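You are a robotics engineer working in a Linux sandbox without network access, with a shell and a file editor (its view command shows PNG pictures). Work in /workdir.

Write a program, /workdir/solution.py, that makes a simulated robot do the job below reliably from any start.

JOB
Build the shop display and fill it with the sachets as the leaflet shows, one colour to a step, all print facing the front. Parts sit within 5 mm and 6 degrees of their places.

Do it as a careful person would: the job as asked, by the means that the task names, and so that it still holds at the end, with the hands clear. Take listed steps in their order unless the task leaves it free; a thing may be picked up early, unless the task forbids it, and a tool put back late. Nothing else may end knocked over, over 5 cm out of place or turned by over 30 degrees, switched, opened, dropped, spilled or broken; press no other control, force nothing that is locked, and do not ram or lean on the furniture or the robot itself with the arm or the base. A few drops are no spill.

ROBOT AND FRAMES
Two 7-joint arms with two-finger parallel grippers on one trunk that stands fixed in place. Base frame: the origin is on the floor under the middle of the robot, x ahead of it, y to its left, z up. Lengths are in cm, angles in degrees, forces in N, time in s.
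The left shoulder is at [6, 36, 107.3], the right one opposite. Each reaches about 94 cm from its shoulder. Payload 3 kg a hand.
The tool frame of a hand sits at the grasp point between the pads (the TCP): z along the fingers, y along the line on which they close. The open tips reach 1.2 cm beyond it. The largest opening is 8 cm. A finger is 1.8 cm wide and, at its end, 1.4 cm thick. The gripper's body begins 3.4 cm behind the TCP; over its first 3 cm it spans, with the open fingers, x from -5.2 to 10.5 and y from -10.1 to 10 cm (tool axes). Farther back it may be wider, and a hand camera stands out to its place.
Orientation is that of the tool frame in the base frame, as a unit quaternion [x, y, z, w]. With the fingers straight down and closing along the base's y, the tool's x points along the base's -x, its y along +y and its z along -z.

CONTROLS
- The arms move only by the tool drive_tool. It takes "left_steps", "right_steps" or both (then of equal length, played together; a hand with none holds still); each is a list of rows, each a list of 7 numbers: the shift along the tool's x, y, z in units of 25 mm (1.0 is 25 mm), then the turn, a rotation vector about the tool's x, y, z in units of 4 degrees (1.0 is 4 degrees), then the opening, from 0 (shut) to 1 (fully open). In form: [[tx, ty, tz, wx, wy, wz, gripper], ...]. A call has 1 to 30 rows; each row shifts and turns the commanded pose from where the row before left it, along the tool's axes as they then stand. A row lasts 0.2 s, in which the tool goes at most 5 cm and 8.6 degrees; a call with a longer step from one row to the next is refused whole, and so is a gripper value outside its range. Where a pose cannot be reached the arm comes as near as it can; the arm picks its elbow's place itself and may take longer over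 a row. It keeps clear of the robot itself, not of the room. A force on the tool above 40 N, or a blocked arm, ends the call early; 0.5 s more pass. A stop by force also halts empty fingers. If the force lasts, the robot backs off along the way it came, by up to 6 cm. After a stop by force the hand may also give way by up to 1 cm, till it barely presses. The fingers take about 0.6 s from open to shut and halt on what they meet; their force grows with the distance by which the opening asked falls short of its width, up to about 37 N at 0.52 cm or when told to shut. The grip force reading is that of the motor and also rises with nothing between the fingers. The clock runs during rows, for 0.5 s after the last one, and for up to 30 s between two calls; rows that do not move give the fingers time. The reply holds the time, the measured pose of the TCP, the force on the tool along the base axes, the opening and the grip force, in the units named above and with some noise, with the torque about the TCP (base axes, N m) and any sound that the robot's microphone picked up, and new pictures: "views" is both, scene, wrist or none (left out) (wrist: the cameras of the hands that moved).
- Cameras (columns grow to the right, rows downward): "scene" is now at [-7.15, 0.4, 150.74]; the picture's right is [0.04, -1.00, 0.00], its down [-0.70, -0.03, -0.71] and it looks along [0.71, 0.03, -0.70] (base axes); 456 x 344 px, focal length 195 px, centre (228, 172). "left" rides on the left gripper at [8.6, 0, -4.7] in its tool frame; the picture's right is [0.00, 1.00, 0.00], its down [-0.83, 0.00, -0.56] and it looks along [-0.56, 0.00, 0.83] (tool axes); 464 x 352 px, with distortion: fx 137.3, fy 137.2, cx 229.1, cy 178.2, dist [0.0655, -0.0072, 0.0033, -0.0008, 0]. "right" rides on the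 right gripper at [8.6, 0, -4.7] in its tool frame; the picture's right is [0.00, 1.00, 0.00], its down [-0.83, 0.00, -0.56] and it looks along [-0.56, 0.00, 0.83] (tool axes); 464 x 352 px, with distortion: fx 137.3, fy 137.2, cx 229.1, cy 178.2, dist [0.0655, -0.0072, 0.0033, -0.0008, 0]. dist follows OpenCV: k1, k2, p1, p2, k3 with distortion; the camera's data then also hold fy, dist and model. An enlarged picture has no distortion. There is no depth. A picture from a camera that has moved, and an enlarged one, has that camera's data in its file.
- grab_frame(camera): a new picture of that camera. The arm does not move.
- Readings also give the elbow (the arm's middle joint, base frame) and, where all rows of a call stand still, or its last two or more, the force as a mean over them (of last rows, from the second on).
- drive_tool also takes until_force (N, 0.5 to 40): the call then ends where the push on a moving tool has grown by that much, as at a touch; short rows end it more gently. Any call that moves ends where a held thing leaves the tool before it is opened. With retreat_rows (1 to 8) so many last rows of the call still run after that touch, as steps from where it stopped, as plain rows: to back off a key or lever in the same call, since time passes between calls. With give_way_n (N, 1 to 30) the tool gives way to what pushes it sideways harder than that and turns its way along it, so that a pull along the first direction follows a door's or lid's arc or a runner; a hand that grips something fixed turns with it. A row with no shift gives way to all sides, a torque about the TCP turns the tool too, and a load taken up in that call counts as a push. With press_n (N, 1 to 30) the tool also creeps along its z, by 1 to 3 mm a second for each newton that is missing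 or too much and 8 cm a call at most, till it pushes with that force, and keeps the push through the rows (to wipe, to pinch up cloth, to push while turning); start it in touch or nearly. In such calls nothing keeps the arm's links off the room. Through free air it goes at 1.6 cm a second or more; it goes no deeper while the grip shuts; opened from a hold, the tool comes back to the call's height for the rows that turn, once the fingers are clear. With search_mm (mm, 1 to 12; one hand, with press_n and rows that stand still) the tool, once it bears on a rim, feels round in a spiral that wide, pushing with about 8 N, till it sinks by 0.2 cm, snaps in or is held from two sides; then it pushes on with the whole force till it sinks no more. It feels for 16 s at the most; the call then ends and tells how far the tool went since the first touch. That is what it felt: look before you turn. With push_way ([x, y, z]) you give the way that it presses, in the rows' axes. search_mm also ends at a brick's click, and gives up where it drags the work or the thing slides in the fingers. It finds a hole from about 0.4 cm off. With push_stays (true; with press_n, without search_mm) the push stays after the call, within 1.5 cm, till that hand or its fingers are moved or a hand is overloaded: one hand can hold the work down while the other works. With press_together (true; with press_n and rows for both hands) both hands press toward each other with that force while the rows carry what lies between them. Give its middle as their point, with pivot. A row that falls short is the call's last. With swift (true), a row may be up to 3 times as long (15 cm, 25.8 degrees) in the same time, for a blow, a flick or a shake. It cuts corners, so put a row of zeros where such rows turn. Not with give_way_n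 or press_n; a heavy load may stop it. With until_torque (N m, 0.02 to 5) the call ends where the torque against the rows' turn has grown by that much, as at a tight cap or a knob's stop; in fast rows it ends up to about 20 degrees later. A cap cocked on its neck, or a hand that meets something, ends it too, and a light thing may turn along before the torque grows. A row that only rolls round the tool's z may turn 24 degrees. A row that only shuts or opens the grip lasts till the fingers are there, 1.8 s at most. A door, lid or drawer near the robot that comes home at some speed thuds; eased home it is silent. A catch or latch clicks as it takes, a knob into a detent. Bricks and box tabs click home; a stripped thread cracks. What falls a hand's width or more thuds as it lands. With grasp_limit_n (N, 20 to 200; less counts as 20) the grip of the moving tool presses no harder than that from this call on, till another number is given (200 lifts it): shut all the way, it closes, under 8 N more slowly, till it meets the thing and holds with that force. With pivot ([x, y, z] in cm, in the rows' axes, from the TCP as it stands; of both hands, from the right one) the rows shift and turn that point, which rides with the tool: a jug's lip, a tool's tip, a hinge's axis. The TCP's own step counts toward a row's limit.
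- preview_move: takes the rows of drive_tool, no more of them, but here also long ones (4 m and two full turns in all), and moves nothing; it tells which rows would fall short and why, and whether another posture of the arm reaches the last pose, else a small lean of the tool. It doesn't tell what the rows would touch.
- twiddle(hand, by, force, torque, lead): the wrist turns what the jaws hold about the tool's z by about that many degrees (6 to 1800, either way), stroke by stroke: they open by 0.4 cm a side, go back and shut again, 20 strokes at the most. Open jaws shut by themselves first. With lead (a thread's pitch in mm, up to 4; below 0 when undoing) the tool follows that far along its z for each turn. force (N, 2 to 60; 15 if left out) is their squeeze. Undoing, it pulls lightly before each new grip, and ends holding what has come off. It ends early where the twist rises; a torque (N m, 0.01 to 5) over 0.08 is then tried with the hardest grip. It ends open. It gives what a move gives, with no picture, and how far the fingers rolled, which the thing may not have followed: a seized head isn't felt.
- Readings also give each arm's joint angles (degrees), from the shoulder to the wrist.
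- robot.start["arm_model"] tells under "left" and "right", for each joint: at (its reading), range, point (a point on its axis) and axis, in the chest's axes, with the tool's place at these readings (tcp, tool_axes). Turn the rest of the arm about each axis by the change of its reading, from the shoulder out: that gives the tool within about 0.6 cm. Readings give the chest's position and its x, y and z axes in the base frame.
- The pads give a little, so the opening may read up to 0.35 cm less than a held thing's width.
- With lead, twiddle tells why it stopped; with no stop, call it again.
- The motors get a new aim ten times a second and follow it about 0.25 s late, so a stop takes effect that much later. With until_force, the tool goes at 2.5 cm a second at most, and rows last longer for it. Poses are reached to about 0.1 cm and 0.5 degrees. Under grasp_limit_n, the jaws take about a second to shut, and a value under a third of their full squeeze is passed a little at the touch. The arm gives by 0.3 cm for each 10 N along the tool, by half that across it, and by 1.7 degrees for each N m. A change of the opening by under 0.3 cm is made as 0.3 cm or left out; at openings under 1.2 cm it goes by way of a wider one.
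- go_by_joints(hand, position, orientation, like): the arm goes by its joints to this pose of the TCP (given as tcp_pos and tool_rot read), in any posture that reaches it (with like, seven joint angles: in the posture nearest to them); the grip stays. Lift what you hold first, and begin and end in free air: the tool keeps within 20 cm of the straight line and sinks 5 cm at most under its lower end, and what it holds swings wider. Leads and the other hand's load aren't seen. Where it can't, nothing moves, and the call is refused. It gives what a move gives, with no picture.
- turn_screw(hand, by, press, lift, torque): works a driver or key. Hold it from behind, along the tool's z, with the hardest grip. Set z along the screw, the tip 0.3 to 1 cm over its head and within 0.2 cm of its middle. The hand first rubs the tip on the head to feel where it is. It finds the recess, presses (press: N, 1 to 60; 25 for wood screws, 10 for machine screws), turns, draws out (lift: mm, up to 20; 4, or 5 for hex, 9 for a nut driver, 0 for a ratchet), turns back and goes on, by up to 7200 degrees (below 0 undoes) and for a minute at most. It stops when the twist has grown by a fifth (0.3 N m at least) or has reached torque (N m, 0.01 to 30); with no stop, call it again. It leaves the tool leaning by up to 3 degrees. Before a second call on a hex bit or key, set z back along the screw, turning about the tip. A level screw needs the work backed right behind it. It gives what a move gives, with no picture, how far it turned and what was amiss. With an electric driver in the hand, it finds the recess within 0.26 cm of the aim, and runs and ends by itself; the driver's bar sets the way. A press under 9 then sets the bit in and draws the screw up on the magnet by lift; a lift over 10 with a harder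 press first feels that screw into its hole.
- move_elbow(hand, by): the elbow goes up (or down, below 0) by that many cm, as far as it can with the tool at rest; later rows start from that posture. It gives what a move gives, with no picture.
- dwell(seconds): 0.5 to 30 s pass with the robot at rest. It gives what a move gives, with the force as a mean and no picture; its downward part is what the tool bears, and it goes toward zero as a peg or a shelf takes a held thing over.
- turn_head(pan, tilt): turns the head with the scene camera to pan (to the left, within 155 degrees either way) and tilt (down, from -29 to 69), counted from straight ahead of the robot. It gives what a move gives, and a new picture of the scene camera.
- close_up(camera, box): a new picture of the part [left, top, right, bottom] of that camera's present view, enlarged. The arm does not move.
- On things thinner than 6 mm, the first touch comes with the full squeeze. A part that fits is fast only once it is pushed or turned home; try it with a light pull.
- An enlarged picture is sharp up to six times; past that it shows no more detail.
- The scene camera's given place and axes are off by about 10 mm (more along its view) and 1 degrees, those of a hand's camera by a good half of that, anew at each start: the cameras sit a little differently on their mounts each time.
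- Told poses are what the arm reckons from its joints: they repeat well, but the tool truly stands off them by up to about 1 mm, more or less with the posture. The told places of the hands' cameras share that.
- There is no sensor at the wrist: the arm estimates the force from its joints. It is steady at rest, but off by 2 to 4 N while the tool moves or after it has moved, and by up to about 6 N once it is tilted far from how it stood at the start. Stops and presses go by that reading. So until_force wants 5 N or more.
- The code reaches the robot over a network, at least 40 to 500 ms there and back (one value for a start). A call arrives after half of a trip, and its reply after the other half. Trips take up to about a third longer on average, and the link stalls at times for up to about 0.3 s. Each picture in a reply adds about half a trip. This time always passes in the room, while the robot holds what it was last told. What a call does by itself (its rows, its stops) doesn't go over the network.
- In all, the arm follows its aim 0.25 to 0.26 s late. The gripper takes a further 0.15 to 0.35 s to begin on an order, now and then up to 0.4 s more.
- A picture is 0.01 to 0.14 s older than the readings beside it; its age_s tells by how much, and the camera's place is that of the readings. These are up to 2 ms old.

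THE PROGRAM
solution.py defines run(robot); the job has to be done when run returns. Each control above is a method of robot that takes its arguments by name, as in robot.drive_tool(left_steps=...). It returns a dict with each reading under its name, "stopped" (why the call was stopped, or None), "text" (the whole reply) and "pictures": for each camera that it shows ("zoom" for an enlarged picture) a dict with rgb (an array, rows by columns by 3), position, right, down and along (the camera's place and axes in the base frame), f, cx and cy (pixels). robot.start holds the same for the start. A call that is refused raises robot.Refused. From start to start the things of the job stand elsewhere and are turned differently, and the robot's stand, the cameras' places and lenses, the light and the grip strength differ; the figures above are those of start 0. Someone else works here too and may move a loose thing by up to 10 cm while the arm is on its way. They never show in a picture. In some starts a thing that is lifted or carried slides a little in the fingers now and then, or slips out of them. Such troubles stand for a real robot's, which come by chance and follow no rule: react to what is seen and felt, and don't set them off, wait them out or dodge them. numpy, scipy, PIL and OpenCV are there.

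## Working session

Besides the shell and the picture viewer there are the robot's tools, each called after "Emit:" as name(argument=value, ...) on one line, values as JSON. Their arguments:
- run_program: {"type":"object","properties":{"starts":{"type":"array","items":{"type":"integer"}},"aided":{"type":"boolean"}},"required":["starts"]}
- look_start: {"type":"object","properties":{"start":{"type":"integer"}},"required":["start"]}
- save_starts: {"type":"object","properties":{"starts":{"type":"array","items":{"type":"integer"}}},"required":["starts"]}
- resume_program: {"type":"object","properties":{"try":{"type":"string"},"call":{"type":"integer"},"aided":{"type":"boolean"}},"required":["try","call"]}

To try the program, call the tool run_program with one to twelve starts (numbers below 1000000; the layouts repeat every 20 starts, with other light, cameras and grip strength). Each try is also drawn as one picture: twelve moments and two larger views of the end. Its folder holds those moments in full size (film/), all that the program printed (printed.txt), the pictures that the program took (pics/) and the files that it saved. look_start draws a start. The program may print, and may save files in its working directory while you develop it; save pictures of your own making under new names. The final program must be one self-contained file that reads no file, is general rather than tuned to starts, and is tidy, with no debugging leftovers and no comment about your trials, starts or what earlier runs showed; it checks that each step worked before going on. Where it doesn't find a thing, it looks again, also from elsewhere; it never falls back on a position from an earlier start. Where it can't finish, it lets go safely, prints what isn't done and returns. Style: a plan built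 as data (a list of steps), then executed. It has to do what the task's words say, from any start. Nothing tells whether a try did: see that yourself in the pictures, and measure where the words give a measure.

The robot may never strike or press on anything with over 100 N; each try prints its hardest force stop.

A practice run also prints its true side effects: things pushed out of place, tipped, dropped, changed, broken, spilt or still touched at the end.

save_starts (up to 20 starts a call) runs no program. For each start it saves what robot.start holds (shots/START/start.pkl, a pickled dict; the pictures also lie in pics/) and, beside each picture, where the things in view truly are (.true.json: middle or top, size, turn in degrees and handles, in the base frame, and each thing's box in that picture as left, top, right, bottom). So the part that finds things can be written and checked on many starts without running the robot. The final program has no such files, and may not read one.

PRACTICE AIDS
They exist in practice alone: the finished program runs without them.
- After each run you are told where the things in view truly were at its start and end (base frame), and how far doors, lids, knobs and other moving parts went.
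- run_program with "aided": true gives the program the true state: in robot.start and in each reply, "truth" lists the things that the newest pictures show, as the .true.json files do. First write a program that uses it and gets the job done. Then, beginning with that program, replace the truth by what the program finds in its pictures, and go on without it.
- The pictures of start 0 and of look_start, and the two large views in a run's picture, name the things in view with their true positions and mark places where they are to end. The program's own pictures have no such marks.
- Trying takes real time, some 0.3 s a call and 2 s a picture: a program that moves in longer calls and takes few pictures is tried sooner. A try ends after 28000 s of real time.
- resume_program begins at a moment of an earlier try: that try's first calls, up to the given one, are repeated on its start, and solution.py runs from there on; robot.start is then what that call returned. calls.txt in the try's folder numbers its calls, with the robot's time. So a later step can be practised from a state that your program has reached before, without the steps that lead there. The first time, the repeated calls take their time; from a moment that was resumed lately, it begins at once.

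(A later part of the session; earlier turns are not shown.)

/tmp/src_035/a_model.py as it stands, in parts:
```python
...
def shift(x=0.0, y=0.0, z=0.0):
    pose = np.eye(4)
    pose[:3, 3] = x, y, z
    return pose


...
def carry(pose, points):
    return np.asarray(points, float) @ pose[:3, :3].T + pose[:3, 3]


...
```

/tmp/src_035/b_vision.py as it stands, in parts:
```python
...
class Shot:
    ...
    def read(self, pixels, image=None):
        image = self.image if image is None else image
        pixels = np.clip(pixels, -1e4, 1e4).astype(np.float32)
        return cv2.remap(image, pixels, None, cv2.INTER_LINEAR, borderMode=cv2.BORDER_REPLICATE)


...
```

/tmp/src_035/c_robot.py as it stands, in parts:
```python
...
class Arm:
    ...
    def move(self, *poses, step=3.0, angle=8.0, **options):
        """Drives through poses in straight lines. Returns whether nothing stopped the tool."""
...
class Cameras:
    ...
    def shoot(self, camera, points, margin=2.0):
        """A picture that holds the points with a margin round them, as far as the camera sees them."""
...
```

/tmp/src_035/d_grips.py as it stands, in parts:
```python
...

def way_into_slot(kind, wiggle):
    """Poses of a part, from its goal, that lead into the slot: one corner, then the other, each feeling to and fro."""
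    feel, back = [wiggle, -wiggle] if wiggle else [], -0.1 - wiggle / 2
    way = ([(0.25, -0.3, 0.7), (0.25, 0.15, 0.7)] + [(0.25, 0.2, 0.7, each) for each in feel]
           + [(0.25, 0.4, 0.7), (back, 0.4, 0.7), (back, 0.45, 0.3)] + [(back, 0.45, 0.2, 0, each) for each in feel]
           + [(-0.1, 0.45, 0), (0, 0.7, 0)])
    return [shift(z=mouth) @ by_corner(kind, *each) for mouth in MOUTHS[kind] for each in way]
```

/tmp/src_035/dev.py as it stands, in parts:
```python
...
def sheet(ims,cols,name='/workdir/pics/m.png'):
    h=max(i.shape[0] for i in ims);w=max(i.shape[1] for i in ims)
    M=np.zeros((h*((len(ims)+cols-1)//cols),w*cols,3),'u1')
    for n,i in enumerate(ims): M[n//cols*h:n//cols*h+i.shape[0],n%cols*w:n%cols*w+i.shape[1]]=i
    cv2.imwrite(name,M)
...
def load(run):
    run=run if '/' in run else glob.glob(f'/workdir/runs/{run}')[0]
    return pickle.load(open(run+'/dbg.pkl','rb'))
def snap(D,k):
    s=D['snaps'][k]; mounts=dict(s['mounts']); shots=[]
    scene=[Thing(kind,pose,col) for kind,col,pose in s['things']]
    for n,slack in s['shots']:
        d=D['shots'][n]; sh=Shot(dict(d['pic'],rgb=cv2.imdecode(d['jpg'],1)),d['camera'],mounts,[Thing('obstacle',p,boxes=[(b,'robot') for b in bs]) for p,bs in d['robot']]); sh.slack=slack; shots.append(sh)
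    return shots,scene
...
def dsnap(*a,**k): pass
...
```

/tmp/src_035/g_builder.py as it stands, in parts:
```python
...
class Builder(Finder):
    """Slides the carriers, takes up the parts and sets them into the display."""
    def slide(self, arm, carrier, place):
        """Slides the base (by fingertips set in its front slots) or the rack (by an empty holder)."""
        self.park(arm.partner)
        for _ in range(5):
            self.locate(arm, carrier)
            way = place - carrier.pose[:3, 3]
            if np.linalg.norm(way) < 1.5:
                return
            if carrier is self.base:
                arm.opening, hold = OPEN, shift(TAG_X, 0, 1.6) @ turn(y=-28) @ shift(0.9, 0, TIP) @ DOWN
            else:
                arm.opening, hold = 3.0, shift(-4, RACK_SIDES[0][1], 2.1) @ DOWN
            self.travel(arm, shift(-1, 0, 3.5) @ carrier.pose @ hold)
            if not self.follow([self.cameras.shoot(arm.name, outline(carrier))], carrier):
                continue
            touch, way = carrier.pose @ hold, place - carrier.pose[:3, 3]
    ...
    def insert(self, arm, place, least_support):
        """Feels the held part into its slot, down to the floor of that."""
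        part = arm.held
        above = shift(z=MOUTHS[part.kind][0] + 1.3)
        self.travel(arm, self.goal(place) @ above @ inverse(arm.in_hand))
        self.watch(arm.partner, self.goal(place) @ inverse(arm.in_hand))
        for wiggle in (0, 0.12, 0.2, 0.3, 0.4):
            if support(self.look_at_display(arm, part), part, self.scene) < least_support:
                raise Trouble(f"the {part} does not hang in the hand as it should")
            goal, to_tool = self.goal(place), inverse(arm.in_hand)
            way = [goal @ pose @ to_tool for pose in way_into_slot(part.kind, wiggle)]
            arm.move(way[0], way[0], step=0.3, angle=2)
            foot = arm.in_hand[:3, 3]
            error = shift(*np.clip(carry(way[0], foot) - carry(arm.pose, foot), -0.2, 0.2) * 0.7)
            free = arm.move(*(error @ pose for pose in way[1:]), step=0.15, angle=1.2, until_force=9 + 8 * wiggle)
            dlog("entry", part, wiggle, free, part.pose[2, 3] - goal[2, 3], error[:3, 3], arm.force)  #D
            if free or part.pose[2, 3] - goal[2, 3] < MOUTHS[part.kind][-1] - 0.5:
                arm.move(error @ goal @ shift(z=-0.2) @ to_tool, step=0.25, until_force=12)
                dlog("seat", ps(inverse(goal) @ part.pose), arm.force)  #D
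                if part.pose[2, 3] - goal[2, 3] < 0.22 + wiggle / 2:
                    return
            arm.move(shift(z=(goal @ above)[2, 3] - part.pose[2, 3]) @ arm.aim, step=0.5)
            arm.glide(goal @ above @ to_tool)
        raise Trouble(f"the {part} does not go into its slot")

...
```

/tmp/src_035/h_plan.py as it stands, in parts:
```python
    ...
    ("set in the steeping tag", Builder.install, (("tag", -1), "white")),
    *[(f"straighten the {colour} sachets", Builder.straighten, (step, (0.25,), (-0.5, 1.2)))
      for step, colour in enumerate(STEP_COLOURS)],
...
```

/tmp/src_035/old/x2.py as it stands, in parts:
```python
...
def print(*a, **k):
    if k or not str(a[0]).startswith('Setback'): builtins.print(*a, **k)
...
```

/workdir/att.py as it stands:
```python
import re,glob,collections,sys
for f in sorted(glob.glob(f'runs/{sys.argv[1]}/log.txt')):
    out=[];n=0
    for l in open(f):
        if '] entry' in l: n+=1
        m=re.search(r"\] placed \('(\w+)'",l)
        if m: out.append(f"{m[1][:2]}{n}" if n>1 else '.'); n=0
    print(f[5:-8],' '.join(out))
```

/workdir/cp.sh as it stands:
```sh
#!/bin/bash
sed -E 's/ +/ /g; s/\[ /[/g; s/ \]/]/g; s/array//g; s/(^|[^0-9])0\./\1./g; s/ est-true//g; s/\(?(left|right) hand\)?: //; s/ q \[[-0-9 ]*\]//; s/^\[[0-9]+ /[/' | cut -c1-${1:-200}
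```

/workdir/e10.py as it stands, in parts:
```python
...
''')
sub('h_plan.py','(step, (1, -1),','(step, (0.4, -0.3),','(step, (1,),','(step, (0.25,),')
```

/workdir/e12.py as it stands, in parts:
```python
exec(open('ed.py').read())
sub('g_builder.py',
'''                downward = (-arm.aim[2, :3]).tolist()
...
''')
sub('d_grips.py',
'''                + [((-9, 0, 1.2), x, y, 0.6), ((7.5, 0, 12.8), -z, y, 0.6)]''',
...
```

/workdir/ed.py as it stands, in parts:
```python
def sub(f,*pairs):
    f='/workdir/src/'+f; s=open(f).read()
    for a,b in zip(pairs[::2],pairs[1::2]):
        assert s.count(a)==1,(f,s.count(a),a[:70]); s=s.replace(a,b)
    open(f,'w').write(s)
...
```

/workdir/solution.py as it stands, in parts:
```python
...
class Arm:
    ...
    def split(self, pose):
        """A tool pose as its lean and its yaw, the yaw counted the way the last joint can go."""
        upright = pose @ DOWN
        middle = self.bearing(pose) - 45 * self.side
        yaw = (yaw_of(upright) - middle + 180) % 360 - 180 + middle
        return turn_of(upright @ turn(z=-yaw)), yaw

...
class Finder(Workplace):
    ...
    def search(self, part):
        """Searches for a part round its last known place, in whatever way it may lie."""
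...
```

```bash
cd /workdir && for r in runs/03[36]*; do echo -n "${r#runs/} "; awk '/STEP 32 /,/STEP 34 /' $r/log.txt | grep -E "inhand" | sed -E 's/.*\] (\[[-0-9, ]+\] \[[^]]*\]).*/\1/' | tr '\n' ' '; echo; done; grep -n "def support" -A16 src/b_where.py src/b_vision.py | cut -d- -f3- ; grep -n "def evidence" -A22 src/b_where.py src/b_vision.py | cut -d- -f3-
```

```text
033_start200 [9, 5] [0.0, 0.7] [19, 15] [0.0, 1.0] 
033_start205 [7, 3] [0.0, 0.65] [18, 14] [0.0, 0.97] 
033_start206 [16, 12] [0.0, 0.87] [14, 10] [0.0, 0.83] [18, 14] [0.0, 1.0] 
033_start210 [6, 3] [0.0, 0.65] [19, 15] [0.0, 1.0] 
033_start213 [15, 11] [0.0, 0.87] [18, 14] [0.0, 0.97] 
033_start214 
033_start217 [-2, 3] [0.0, 0.65] [12, 15] [0.0, 0.97] 
033_start218 [8, 4] [0.0, 0.66] [19, 15] [0.0, 1.0] 
036_start301 [10, 5] [0.0, 0.7] [19, 15] [0.0, 0.99] 
036_start303 [10, 6] [0.0, 0.73] [19, 15] [0.0, 1.0] 
036_start306 [11, 7] [0.0, 0.78] [19, 15] [0.0, 0.97] 
036_start309 [8, 4] [0.0, 0.66] [19, 15] [0.0, 0.97] 
036_start319 [8, 4] [0.0, 0.68] [20, 16] [0.0, 1.0] 
src/b_vision.py:256:def support(shots, thing, scene):
    """The share of a thing's expected edges that the pictures show, with each direction counting."""
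    seen, expected = tally(shots, thing, scene)
    if expected.sum() < 5:
        return 0.0
    say = np.minimum(expected, 12)
    return float(say @ (seen / (expected + 1e-9)) / say.sum())


def evidence(shots, thing, scene):
    """The edges that the pictures show of a thing, less those that they fail to show."""
    seen, expected = tally(shots, thing, scene)
    return float(seen.sum() - 0.8 * (expected - seen).sum())


def sweep(shot, thing, scene, lies, area, pitch, count=1):
    """The best poses of a thing over an area ((x0, x1), (y0, y1)), for each way it may lie."""
src/b_vision.py:265:def evidence(shots, thing, scene):
    """The edges that the pictures show of a thing, less those that they fail to show."""
    seen, expected = tally(shots, thing, scene)
    return float(seen.sum() - 0.8 * (expected - seen).sum())


def sweep(shot, thing, scene, lies, area, pitch, count=1):
    """The best poses of a thing over an area ((x0, x1), (y0, y1)), for each way it may lie."""
    grid = np.stack(np.meshgrid(*(np.arange(a, b + pitch, pitch) for a, b in area), [0.0]), -1).reshape(-1, 3)
    middle, before = grid.mean(0), thing.pose
    camera = inverse(shot.pose)
    moves = ((grid - middle) @ camera[:3, :3].T).astype(np.float32)
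    scale = shot.focal / shot.project(middle + (0, 0, TABLE))[1]
    image = cv2.GaussianBlur(shot.image, (0, 0), max(0.3 * pitch * scale, 0.5))
    ratings = np.zeros((len(lies), len(grid)))
    for rating, lie in zip(ratings, lies):
        thing.pose = shift(*middle) @ lie
        edges = Edges(shot, thing, scene)
        if len(edges) < 8:
            continue
        side = (0.7 * pitch * edges.scale[:, None] * edges.across)[:, None].astype(np.float32)
        for first in range(0, len(grid), 4000):
            local = carry(camera, edges.points).astype(np.float32)[:, None] + moves[first:first + 4000]
```

```bash
cd /workdir && cat > /tmp/e.py <<'E'
exec(open('/workdir/ed.py').read())
sub('g_builder.py','''            if np.linalg.norm(way) < 1.5:
''','''            if abs(way[0]) < 1.5 and abs(way[1]) < 3:
''','''            free = arm.move(*(error @ pose for pose in way[1:]), step=0.15, angle=1.2, until_force=9 + 8 * wiggle)
''','''            free = arm.move(*(error @ pose for pose in way[1:]),
                            step=0.06 if wiggle else 0.15, angle=1.2, until_force=9 + 8 * wiggle)
''')
sub('h_plan.py','''    *[(f"straighten the''','''    ("draw the hands back", Builder.clear_hands, ()),
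    *[(f"straighten the''')
E
python3 /tmp/e.py; python3 build.py dev last=13; python3 smoke.py 2>&1 | tail -2; python3 undef.py
```

```text
2135 lines
SystemExit: first call: preview_move

unused []
```

Emit:
run_program(starts=[301,206], aided=true)

```text
start 301: the program ran to its end; ended at 493 s after 261 calls; force stops 0; side effects: none; picture: runs/037_start301/film.png
truly, at the start (base frame, cm): display base middle [70.9, 3.0, 73.0], turned -87.0 degrees; stepped side middle [66.3, -35.3, 79.0], turned -90.0 degrees; stepped side middle [66.3, -39.7, 79.0], turned -90.0 degrees; pocket rail middle [73.7, 41.2, 74.0], turned -2.0 degrees; pocket rail middle [73.5, 36.2, 74.0], turned -2.0 degrees; pocket rail middle [73.3, 31.2, 74.0], turned -2.0 degrees; pocket rail middle [73.2, 26.2, 74.0], turned -2.0 degrees; pocket rail middle [73.0, 21.2, 74.0], turned -2.0 degrees; moringa sachet middle [68.3, -26.4, 77.8], turned -90.0 degrees; moringa sachet middle [61.1, -17.0, 77.8], turned -90.0 degrees; roselle sachet middle [71.9, -26.4, 77.8], turned -90.0 degrees; roselle sachet middle [64.7, -17.0, 77.8], turned -90.0 degrees; lemongrass sachet middle [57.5, -17.0, 77.8], turned -90.0 degrees; lemongrass sachet middle [64.7, -26.4, 77.8], turned -90.0 degrees; blue pea sachet middle [61.1, -26.4, 77.8], turned -90.0 degrees; blue pea sachet middle [71.9, -17.0, 77.8], turned -90.0 degrees
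truly, at the end (base frame, cm): display base middle [60.3, 2.4, 73.0], turned -88.0 degrees; stepped side middle [61.4, 12.3, 79.0], turned -88.0 degrees; stepped side middle [62.2, -7.5, 79.0], turned -88.0 degrees; pocket rail middle [66.5, 2.6, 82.4], turned -88.0 degrees; pocket rail middle [63.5, 2.6, 80.8], turned -88.0 degrees; pocket rail middle [60.5, 2.3, 79.2], turned -88.0 degrees; pocket rail middle [57.5, 2.2, 77.6], turned -88.0 degrees; pocket rail middle [54.5, 2.1, 76.0], turned -88.0 degrees; moringa sachet middle [68.3, -26.4, 77.8], turned -90.0 degrees; moringa sachet middle [61.1, -17.0, 77.8], turned -90.0 degrees; roselle sachet middle [71.9, -26.4, 77.8], turned -90.0 degrees; roselle sachet middle [64.7, -17.0, 77.8], turned -90.0 degrees; lemongrass sachet middle [57.5, -17.0, 77.8], turned -90.0 degrees; lemongrass sachet middle [64.7, -26.4, 77.8], turned -90.0 degrees; blue pea sachet middle [61.1, -26.4, 77.8], turned -90.0 degrees; blue pea sachet middle [71.9, -17.0, 77.8], turned -90.0 degrees
The display is built and filled.

start 206: the program ran to its end; ended at 694 s after 384 calls; force stops 0; side effects: none; picture: runs/037_start206/film.png
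truly, at the start (base frame, cm): display base middle [75.5, 12.1, 73.0], turned -89.0 degrees; stepped side middle [70.3, -25.4, 79.0], turned -90.0 degrees; stepped side middle [70.3, -29.8, 79.0], turned -90.0 degrees; pocket rail middle [79.5, 51.1, 74.0], turned -7.0 degrees; pocket rail middle [78.9, 46.1, 74.0], turned -7.0 degrees; pocket rail middle [78.2, 41.2, 74.0], turned -7.0 degrees; pocket rail middle [77.6, 36.2, 74.0], turned -7.0 degrees; pocket rail middle [76.9, 31.2, 74.0], turned -7.0 degrees; moringa sachet middle [72.3, -16.5, 77.8], turned -90.0 degrees; moringa sachet middle [65.1, -7.1, 77.8], turned -90.0 degrees; roselle sachet middle [75.9, -16.5, 77.8], turned -90.0 degrees; roselle sachet middle [68.7, -7.1, 77.8], turned -90.0 degrees; lemongrass sachet middle [61.5, -7.1, 77.8], turned -90.0 degrees; lemongrass sachet middle [68.7, -16.5, 77.8], turned -90.0 degrees; blue pea sachet middle [65.1, -16.5, 77.8], turned -90.0 degrees; blue pea sachet middle [75.9, -7.1, 77.8], turned -90.0 degrees
truly, at the end (base frame, cm): display base middle [54.0, 10.3, 73.0], turned -89.0 degrees; stepped side middle [55.3, 20.3, 79.0], turned -89.0 degrees; stepped side middle [55.8, 0.5, 79.0], turned -89.0 degrees; pocket rail middle [60.2, 10.8, 82.4], turned -89.0 degrees; pocket rail middle [57.3, 10.5, 80.8], turned -89.0 degrees; pocket rail middle [54.3, 10.4, 79.2], turned -89.0 degrees; pocket rail middle [51.2, 10.3, 77.6], turned -89.0 degrees; pocket rail middle [48.3, 10.2, 76.0], turned -89.0 degrees; moringa sachet middle [72.3, -16.5, 77.8], turned -90.0 degrees; moringa sachet middle [65.1, -7.1, 77.8], turned -90.0 degrees; roselle sachet middle [75.9, -16.5, 77.8], turned -90.0 degrees; roselle sachet middle [68.7, -7.1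, 77.8], turned -90.0 degrees; lemongrass sachet middle [61.5, -7.1, 77.8], turned -90.0 degrees; lemongrass sachet middle [68.7, -16.5, 77.8], turned -90.0 degrees; blue pea sachet middle [65.1, -16.5, 77.8], turned -90.0 degrees; blue pea sachet middle [75.9, -7.1, 77.8], turned -90.0 degrees
Setback: the rail does not go into its slot.
The display is built and filled.
```

```bash
cd /workdir && cp /tmp/solution_035.py solution.py; python3 att.py '037*'; awk '/STEP 9 /,/END/' runs/037_start206/log.txt | grep -E "entry|seat |inhand|STEP" | ./cp.sh 170
```

```text
037_start206 . . . . ra10 ra5 ra5
037_start301 . . . . ra4 ra2 ra2
[c124 s24] STEP 9 set in rail 1
[c138 s26] inhand [. -.07 -.02 -.2 . .] [46, 49] [.91, .93] <rail [.04 .01 -.08] yaw -89.0 tilt 0> <base [.08 -.03 .] yaw -89.0 tilt 0>
[c140 s27] entry rail 0 True 1.09 [.01 .02 -.05] [1.4 .1 1.8]
[c141 s27] seat [-.04 -.02 -.02 -.44 -.08 -.23] [.6 1. 1.9]
[c146 s28] STEP 10 set in rail 2
[c158 s30] inhand [. -.1 -.04 -.42 . .] [55, 56] [.96, .93] <rail [.04 .04 -.] yaw -89.0 tilt 0> <base [.12 -.01 .] yaw -89.0 tilt 0>
[c160 s31] entry rail 0 True 1.06 [-.03 .02 .04] [1.6 .5 .]
[c161 s31] seat [-.06 -.04 -.04 .51 .07 .18] [-.9 -.6 3.9]
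[c166 s32] STEP 11 set in rail 3
[c178 s34] inhand [-. -.07 .03 -.13 -. .] [60, 56] [.89, .95] <rail [.07 -.03 .07] yaw -89.0 tilt 1> <base [.12 -.02 .] yaw -89.0 tilt 0>
[c180 s35] entry rail 0 True 1.08 [. . .06] [-1.9 -.5 3.8]
[c181 s35] seat [-.08 -.09 .83 .3 .08 .03] [-1.6 . 3.2]
[c185 s35] inhand [. .14 -.01 4.09 -. -.] [63, 63] [.98, .98] <rail [.08 .02 -.] yaw -89.0 tilt 5> <base [.08 -.02 .] yaw -89.0 tilt 0>
[c188 s36] entry rail .12 True 1.23 [-.05 -.03 .01] [-2.4 .8 3.7]
[c189 s36] seat [-.09 -.03 .75 .25 -.12 .11] [.6 1.6 -.6]
[c193 s36] inhand [-. .04 -.05 1.36 -. -.] [66, 63] [.89, .99] <rail [.04 -.1 -.04] yaw -89.0 tilt 2> <base [.08 -.04 .] yaw -89.0 tilt 0>
[c196 s37] entry rail .2 True 1.21 [-.03 .02 -.02] [-2.9 -.1 3.]
[c197 s37] seat [-.04 -.09 .82 .08 .45 -.15] [-2.5 .4 2.2]
[c201 s37] inhand [-. .21 .08 4.67 -. -.] [61, 58] [.9, 1.0] <rail [.09 -.1 .06] yaw -89.0 tilt 5> <base [.13 -.05 .] yaw -89.0 tilt 0>
[c204 s38] entry rail .3 True 1.11 [-.05 -.06 .05] [-4.8 -.2 3.9]
[c205 s38] seat [-.12 -.05 .83 -.29 -.11 .42] [-4.3 1. 3.4]
[c209 s38] inhand [-. -.22 .07 -4.52 -. .] [69, 64] [.91, 1.0] <rail [.05 -.04 .] yaw -89.0 tilt 5> <base [.11 -.05 .] yaw -89.0 tilt 0>
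[c213 s39] entry rail .4 True 1.17 [-.08 -.01 -.02] [-1.1 .5 1.2]
[c214 s39] seat [-.1 -.06 .9 .06 -.21 -.31] [-.8 .2 .8]
[c236 s42] inhand [. -.03 .02 -.06 -. -.] [64, 60] [.98, .94] <rail [.09 -.09 .02] yaw -89.0 tilt 0> <base [.12 -.07 .] yaw -89.0 tilt 0>
[c238 s43] entry rail 0 False 1.65 [.01 -.01 .] [-1.5 3. 2.9]
[c242 s43] inhand [-. .01 -.01 -.54 . .] [62, 58] [.93, .98] <rail [.06 -.11 .02] yaw -89.0 tilt 1> <base [.1 -.06 .] yaw -89.0 tilt 0>
[c245 s44] entry rail .12 True 1.14 [-.11 .06 .02] [-2.9 -.7 3.8]
[c246 s44] seat [-.06 -.1 .87 -.1 -.09 -.16] [-3. .3 2.6]
[c250 s44] inhand [-. .2 .03 5.05 . .] [51, 48] [.96, .97] <rail [.02 -.06 .04] yaw -89.0 tilt 5> <base [.11 -.06 .] yaw -89.0 tilt 0>
[c253 s45] entry rail .2 True 1.17 [-.03 -.04 -.01] [-3.1 .4 3.6]
[c254 s45] seat [-.09 -.04 .86 -.27 -.02 .16] [-2.6 .4 3.8]
[c258 s45] inhand [-. .21 .03 5.27 . -.] [47, 44] [.84, .89] <rail [.08 -.04 .05] yaw -89.0 tilt 5> <base [.17 -.07 .] yaw -89.0 tilt 0>
[c261 s46] entry rail .3 True 1.14 [-.05 -.05 .04] [-3.3 .6 4.]
[c262 s46] seat [-.1 -.07 .96 .25 -.08 -.39] [-.9 .8 2.8]
[c266 s46] inhand [-. .27 -.04 5.14 . -.] [40, 36] [.86, .61] <rail [.07 .08 -.05] yaw -89.0 tilt 5> <base [.06 -.08 .] yaw -89.0 tilt 0>
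[c270 s47] entry rail .4 True 1.1 [-.06 -.1 .01] [-.2 2.6 3.7]
[c271 s47] seat [-.08 -. .14 -.22 .26 .32] [.6 2.3 3.6]
[c276 s48] STEP 12 set in rail 4
[c288 s50] inhand [-. -.07 .03 -.15 -. -.] [66, 62] [.9, .95] <rail [.08 -.08 -.02] yaw -89.0 tilt 1> <base [.09 -.06 .] yaw -89.0 tilt 0>
[c290 s51] entry rail 0 True 1.13 [-.02 .04 .04] [.3 -.3 2.2]
[c291 s51] seat [-.06 -. .89 .24 -.33 -.26] [1.1 1. 2.1]
[c295 s51] inhand [. .18 .01 4.35 -. .] [67, 63] [.96, .94] <rail [.11 -.1 -.01] yaw -89.0 tilt 4> <base [.11 -.06 .] yaw -89.0 tilt 0>
[c298 s52] entry rail .12 True 1.6 [-.01 -. -.] [-6.7 .7 10.3]
[c299 s52] seat [-.1 -.02 .8 .14 .45 .14] [-2.9 -.4 .1]
[c303 s52] inhand [. .13 .07 4.56 -. .] [68, 64] [.91, .96] <rail [.09 -.08 .01] yaw -89.0 tilt 4> <base [.14 -.09 .] yaw -89.0 tilt 0>
[c306 s53] entry rail .2 True 1.05 [-.02 -.05 .01] [-2. .2 5.]
[c307 s53] seat [.06 -.07 .96 -.27 -.29 -.53] [.3 -.5 3.8]
[c311 s53] inhand [-. .26 .05 5.57 -. .] [50, 46] [.88, .82] <rail [.1 -.06 .07] yaw -89.0 tilt 5> <base [.13 -.09 .] yaw -89.0 tilt 0>
[c314 s54] entry rail .3 False 1.7 [-.04 . .] [-1. 1.2 4.1]
[c319 s54] inhand [. -.06 .03 -.32 -. .] [52, 50] [.92, .83] <rail [.03 -.09 .11] yaw -89.0 tilt 1> <base [.11 -.16 .] yaw -89.0 tilt 0>
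[c323 s55] entry rail .4 True 1.07 [-. -.03 -.02] [-.6 -.2 1.7]
[c324 s55] seat [-.11 .01 .07 .1 -.01 .32] [-4.5 3.2 10.6]
[c329 s56] STEP 13 set in rail 5
[c341 s58] inhand [. -.06 .04 .11 -. -.] [56, 51] [.78, .97] <rail [.03 -.07 .08] yaw -89.0 tilt 1> <base [.13 -.05 .] yaw -89.0 tilt 0>
[c343 s59] entry rail 0 True 1.2 [-.04 -. .] [-.2 -.3 1.8]
[c344 s59] seat [-.1 -.01 .86 .22 -.32 -.04] [.8 -1.7 1.4]
[c348 s59] inhand [. .19 -. 4.36 -. -.] [67, 64] [.95, .92] <rail [.01 -.03 -.03] yaw -89.0 tilt 4> <base [.1 -.02 .] yaw -89.0 tilt 0>
[c351 s60] entry rail .12 True 1.22 [-.01 -.02 .02] [-4.3 1.6 2.]
[c352 s60] seat [-.03 -.07 .89 .05 .37 .06] [-3.1 1. .6]
[c356 s60] inhand [-. .16 .01 4.83 . -.] [63, 60] [.77, .99] <rail [.06 -.1 .01] yaw -89.0 tilt 5> <base [.14 -.1 .] yaw -89.0 tilt 0>
[c359 s61] entry rail .2 True 1.04 [-.07 -.03 .] [-2.3 -.2 2.7]
[c360 s61] seat [-.07 -.12 .88 -.16 -.25 -.05] [-2.5 1.1 1.3]
[c364 s61] inhand [-. .2 -.01 4.86 . -.] [47, 44] [.84, .77] <rail [.08 -.1 -.01] yaw -89.0 tilt 5> <base [.14 -.12 .] yaw -89.0 tilt 0>
[c367 s62] entry rail .3 True 1.27 [-.03 -.04 .03] [-4.5 .5 3.6]
[c368 s62] seat [-.05 -.06 .88 .23 -.12 .07] [-2.6 1.6 4.4]
[c372 s62] inhand [. .19 . 4.71 -. -.] [45, 43] [.73, .99] <rail [.1 -.14 -.02] yaw -89.0 tilt 5> <base [.13 -.12 .] yaw -89.0 tilt 0>
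[c376 s63] entry rail .4 True 1.11 [-.04 -.04 .02] [1.5 1. .6]
[c377 s63] seat [-.12 .06 .01 -.31 -.05 .24] [.1 1.9 6.]
```

```bash
cd /workdir && cat > /tmp/e.py <<'E'
exec(open('/workdir/ed.py').read())
sub('g_builder.py','''            free = arm.move(*(error @ pose for pose in way[1:]),
                            step=0.06 if wiggle else 0.15, angle=1.2, until_force=9 + 8 * wiggle)
''','''            free = arm.move(*(error @ pose for pose in way[1:]), step=0.15, angle=1.2, until_force=9 + 8 * wiggle)
''','for wiggle in (0, 0.12, 0.2, 0.3, 0.4):','for wiggle, lead in ((0, 0.25), (0.12, 0.05), (0.2, 0.25), (0.2, -0.1), (0.3, 0.1), (0.4, 0.3)):',
'way_into_slot(part.kind, wiggle)','way_into_slot(part.kind, wiggle, lead)',
'''                    return
            arm.move(shift(z=(goal''','''                    return
            [self.cameras.shoot(c, carry(goal, [(0, s * 9.6, 2)]), 2.5) for c in (arm.partner.name, "scene") for s in (1, -1)]; dsnap("stuck")  #D
            arm.move(shift(z=(goal''')
sub('d_grips.py','def way_into_slot(kind, wiggle):','def way_into_slot(kind, wiggle, lead):','[(0.25, -0.3, 0.7), (0.25, 0.15, 0.7)] + [(0.25, 0.2, 0.7, each)','[(lead, -0.3, 0.7), (lead, 0.15, 0.7)] + [(lead, 0.2, 0.7, each)','[(0.25, 0.4, 0.7), (back','[(lead, 0.4, 0.7), (back')
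E
python3 /tmp/e.py; python3 build.py dev last=13; python3 smoke.py 2>&1 | tail -2; python3 undef.py
```

```text
2135 lines
SystemExit: first call: preview_move

unused []
```

Emit:
run_program(starts=[301,206], aided=true)

```text
start 301: the program ran to its end; ended at 500 s after 289 calls; force stops 0; side effects: none; picture: runs/038_start301/film.png
truly, at the start (base frame, cm): display base middle [70.9, 3.0, 73.0], turned -87.0 degrees; stepped side middle [66.3, -35.3, 79.0], turned -90.0 degrees; stepped side middle [66.3, -39.7, 79.0], turned -90.0 degrees; pocket rail middle [73.7, 41.2, 74.0], turned -2.0 degrees; pocket rail middle [73.5, 36.2, 74.0], turned -2.0 degrees; pocket rail middle [73.3, 31.2, 74.0], turned -2.0 degrees; pocket rail middle [73.2, 26.2, 74.0], turned -2.0 degrees; pocket rail middle [73.0, 21.2, 74.0], turned -2.0 degrees; moringa sachet middle [68.3, -26.4, 77.8], turned -90.0 degrees; moringa sachet middle [61.1, -17.0, 77.8], turned -90.0 degrees; roselle sachet middle [71.9, -26.4, 77.8], turned -90.0 degrees; roselle sachet middle [64.7, -17.0, 77.8], turned -90.0 degrees; lemongrass sachet middle [57.5, -17.0, 77.8], turned -90.0 degrees; lemongrass sachet middle [64.7, -26.4, 77.8], turned -90.0 degrees; blue pea sachet middle [61.1, -26.4, 77.8], turned -90.0 degrees; blue pea sachet middle [71.9, -17.0, 77.8], turned -90.0 degrees
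truly, at the end (base frame, cm): display base middle [60.2, 2.4, 73.0], turned -88.0 degrees; stepped side middle [61.3, 12.3, 79.0], turned -88.0 degrees; stepped side middle [62.1, -7.5, 79.0], turned -88.0 degrees; pocket rail middle [66.4, 2.7, 82.4], turned -88.0 degrees; pocket rail middle [63.4, 2.5, 80.8], turned -88.0 degrees; pocket rail middle [60.4, 2.4, 79.2], turned -88.0 degrees; pocket rail middle [57.4, 2.2, 77.6], turned -88.0 degrees; pocket rail middle [54.4, 2.2, 76.0], turned -88.0 degrees; moringa sachet middle [68.3, -26.4, 77.8], turned -90.0 degrees; moringa sachet middle [61.1, -17.0, 77.8], turned -90.0 degrees; roselle sachet middle [71.9, -26.4, 77.8], turned -90.0 degrees; roselle sachet middle [64.7, -17.0, 77.8], turned -90.0 degrees; lemongrass sachet middle [57.5, -17.0, 77.8], turned -90.0 degrees; lemongrass sachet middle [64.7, -26.4, 77.8], turned -90.0 degrees; blue pea sachet middle [61.1, -26.4, 77.8], turned -90.0 degrees; blue pea sachet middle [71.9, -17.0, 77.8], turned -90.0 degrees
Setback: the side does not hang in the hand as it should.
The display is built and filled.

start 206: the program ran to its end; ended at 1364 s after 938 calls; force stops 0; side effects: none; picture: runs/038_start206/film.png
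truly, at the start (base frame, cm): display base middle [75.5, 12.1, 73.0], turned -89.0 degrees; stepped side middle [70.3, -25.4, 79.0], turned -90.0 degrees; stepped side middle [70.3, -29.8, 79.0], turned -90.0 degrees; pocket rail middle [79.5, 51.1, 74.0], turned -7.0 degrees; pocket rail middle [78.9, 46.1, 74.0], turned -7.0 degrees; pocket rail middle [78.2, 41.2, 74.0], turned -7.0 degrees; pocket rail middle [77.6, 36.2, 74.0], turned -7.0 degrees; pocket rail middle [76.9, 31.2, 74.0], turned -7.0 degrees; moringa sachet middle [72.3, -16.5, 77.8], turned -90.0 degrees; moringa sachet middle [65.1, -7.1, 77.8], turned -90.0 degrees; roselle sachet middle [75.9, -16.5, 77.8], turned -90.0 degrees; roselle sachet middle [68.7, -7.1, 77.8], turned -90.0 degrees; lemongrass sachet middle [61.5, -7.1, 77.8], turned -90.0 degrees; lemongrass sachet middle [68.7, -16.5, 77.8], turned -90.0 degrees; blue pea sachet middle [65.1, -16.5, 77.8], turned -90.0 degrees; blue pea sachet middle [75.9, -7.1, 77.8], turned -90.0 degrees
truly, at the end (base frame, cm): display base middle [54.2, 10.7, 73.0], turned -89.0 degrees; stepped side middle [55.6, 20.7, 79.0], turned -89.0 degrees; stepped side middle [55.9, 0.9, 79.0], turned -89.0 degrees; pocket rail middle [60.4, 11.0, 82.4], turned -89.0 degrees; pocket rail middle [57.4, 10.9, 80.8], turned -89.0 degrees; pocket rail middle [54.4, 10.6, 79.2], turned -89.0 degrees; pocket rail middle [51.4, 10.7, 77.6], turned -89.0 degrees; pocket rail middle [48.4, 10.6, 76.0], turned -89.0 degrees; moringa sachet middle [72.3, -16.5, 77.8], turned -90.0 degrees; moringa sachet middle [65.1, -7.1, 77.8], turned -90.0 degrees; roselle sachet middle [75.9, -16.5, 77.8], turned -90.0 degrees; roselle sachet middle [68.7, -7.1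, 77.8], turned -90.0 degrees; lemongrass sachet middle [61.5, -7.1, 77.8], turned -90.0 degrees; lemongrass sachet middle [68.7, -16.5, 77.8], turned -90.0 degrees; blue pea sachet middle [65.1, -16.5, 77.8], turned -90.0 degrees; blue pea sachet middle [75.9, -7.1, 77.8], turned -90.0 degrees
Setback: the rail does not go into its slot.
Setback: the right hand did not get hold of the rail.
Setback: the right hand did not get hold of the rail.
Setback: the rail does not go into its slot.
Setback: the rail does not go into its slot.
Setback: the rail does not go into its slot.
Setback: the rail does not go into its slot.
The display is built and filled.
```

```bash
cd /workdir && cp /tmp/solution_035.py solution.py; python3 att.py '038*'; cat > /tmp/c.py <<'E'
import re,sys
for r in sys.argv[1:]:
    out=''
    for l in open(f'/workdir/runs/{r}/log.txt'):
        if 'STEP' in l and 'rail ' in l: out+='\n'+l.split('set in')[-1].strip()+': '
        m=re.search(r's(\d+)\] entry rail (\S+) (\w)\w+ (\S+)',l)
        if m: out+=f' | s{m[1]} w{m[2]} {m[3]}'
        m=re.search(r'\] seat \[([^\]]*)\]',l)
        if m and out: v=list(map(float,m[1].split())); out+=f' {v[0]:.2f},{v[1]:.2f},{v[2]:.1f},{v[5]:.1f}'
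        m=re.search(r'\] inhand \[([^\]]*)\]',l)
        if m and out: out+=f' t{float(m[1].split()[3]):.0f}'
        if 'TROUBLE' in l: out+=' TR'
    print(r,out.replace('0.','.'))
E
python3 /tmp/c.py 038_start301 038_start206; cat > /tmp/a.py <<'E'
exec(open('/workdir/src/dev.py').read())
D=load('038_start206'); ims=[]
ks=[k for k,s in enumerate(D['snaps']) if s['tag']=='stuck']; print(ks)
for k in ks[:4]:
    shots,scene=snap(D,k)
    for n,s in enumerate(shots[-4:]): ims.append(cv2.convertScaleAbs(s.rgb[::-1 if n<2 else 1,::-1 if n<2 else 1,::-1],alpha=1.5))
sheet(ims,4)
E
OMP_NUM_THREADS=1 python3 /tmp/a.py
```

```text
038_start206 . . ra2 ra2 ra24 ra11 ra7
038_start301 . . . . ra3 ra2 ra2
038_start301  TR t0 .02,.05,.1,.4 t-0 .03,.00,.0,.3
rail 1:  t-1 | s31 w0 T -.02,-.06,-.1,.1
rail 2:  t-0 | s35 w0 T -.06,-.07,-.1,.2
rail 3:  t0 | s39 w0 T -.07,-.06,.7,.2 t2 | s41 w.12 T -.04,-.05,.8,-.1 t5 | s43 w.2 T -.11,-.06,-.1,.1
rail 4:  t0 | s47 w0 T -.07,-.11,.9,-.1 t5 | s49 w.12 T -.06,-.09,.1,.2
rail 5:  t-0 | s53 w0 F t1 | s55 w.12 T -.12,-.10,.1,.4
038_start206 
rail 1:  t-0 | s27 w0 T -.03,-.07,.7,-.2 t2 | s29 w.12 T .01,.04,-.1,.1
rail 2:  t-0 | s33 w0 T -.02,-.05,.8,-.1 t4 | s35 w.12 T -.03,.00,-.1,.2
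rail 3:  t-0 | s39 w0 T -.10,.03,.8,-.0 t4 | s41 w.12 F t-0 | s43 w.2 T -.08,-.07,.8,-.1 t5 | s45 w.2 T -.09,-.02,.8,.1 t4 | s47 w.3 T -.02,-.02,.8,-.3 t5 | s49 w.4 F TR TR TR t-0 | s64 w0 T -.12,-.08,.9,-.1 t4 | s66 w.12 T -.09,-.04,.8,.1 t5 | s68 w.2 T -.07,-.04,.8,-.1 t4 | s70 w.2 T -.03,-.04,.8,-.1 t5 | s72 w.3 T -.05,-.02,.9,-.2 t5 | s74 w.4 T -.03,.05,.9,.2 TR t-0 | s81 w0 F t0 | s83 w.12 T -.09,-.04,.8,-.0 t4 | s85 w.2 F t-0 | s87 w.2 T -.07,-.06,.8,-.3 t5 | s89 w.3 F t-0 | s91 w.4 T -.04,-.06,.9,-.2 TR t-0 | s96 w0 F t0 | s98 w.12 F t0 | s100 w.2 F t0 | s102 w.2 T -.13,-.05,.9,.2 t5 | s104 w.3 F t-0 | s106 w.4 T -.15,.01,.2,.5
rail 4:  t0 | s110 w0 T -.08,-.04,.8,.1 t5 | s112 w.12 T -.08,-.02,.8,.1 t5 | s114 w.2 T .02,-.01,1.0,-.2 t5 | s116 w.2 T -.11,-.08,.9,.2 t5 | s118 w.3 T -.03,-.02,.9,-.3 t5 | s120 w.4 T -.04,-.03,.9,-.0 TR t-0 | s127 w0 T -.06,-.06,.9,.1 t5 | s129 w.12 T -.11,-.05,.8,-.1 t5 | s131 w.2 T -.04,-.03,.9,-.1 t5 | s133 w.2 T -.10,-.05,.9,.3 t5 | s135 w.3 T -.13,-.09,.3,.2
rail 5:  t0 | s139 w0 T -.07,-.14,.9,.1 t5 | s141 w.12 F t1 | s143 w.2 T -.12,-.07,.9,.1 t5 | s145 w.2 T -.06,-.01,.8,.3 t5 | s147 w.3 T -.03,-.02,.9,-.1 t5 | s149 w.4 T -.05,-.02,.9,.1 TR t0 | s154 w0 T -.05,-.05,.1,.1
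[27, 33, 39, 41, 43, 45, 47, 49, 64, 66, 68, 70, 72, 74, 81, 83, 85, 87, 89, 91, 96, 98, 100, 102, 104, 110, 112, 114, 116, 118, 120, 127, 129, 131, 133, 139, 141, 143, 145, 147, 149]
```

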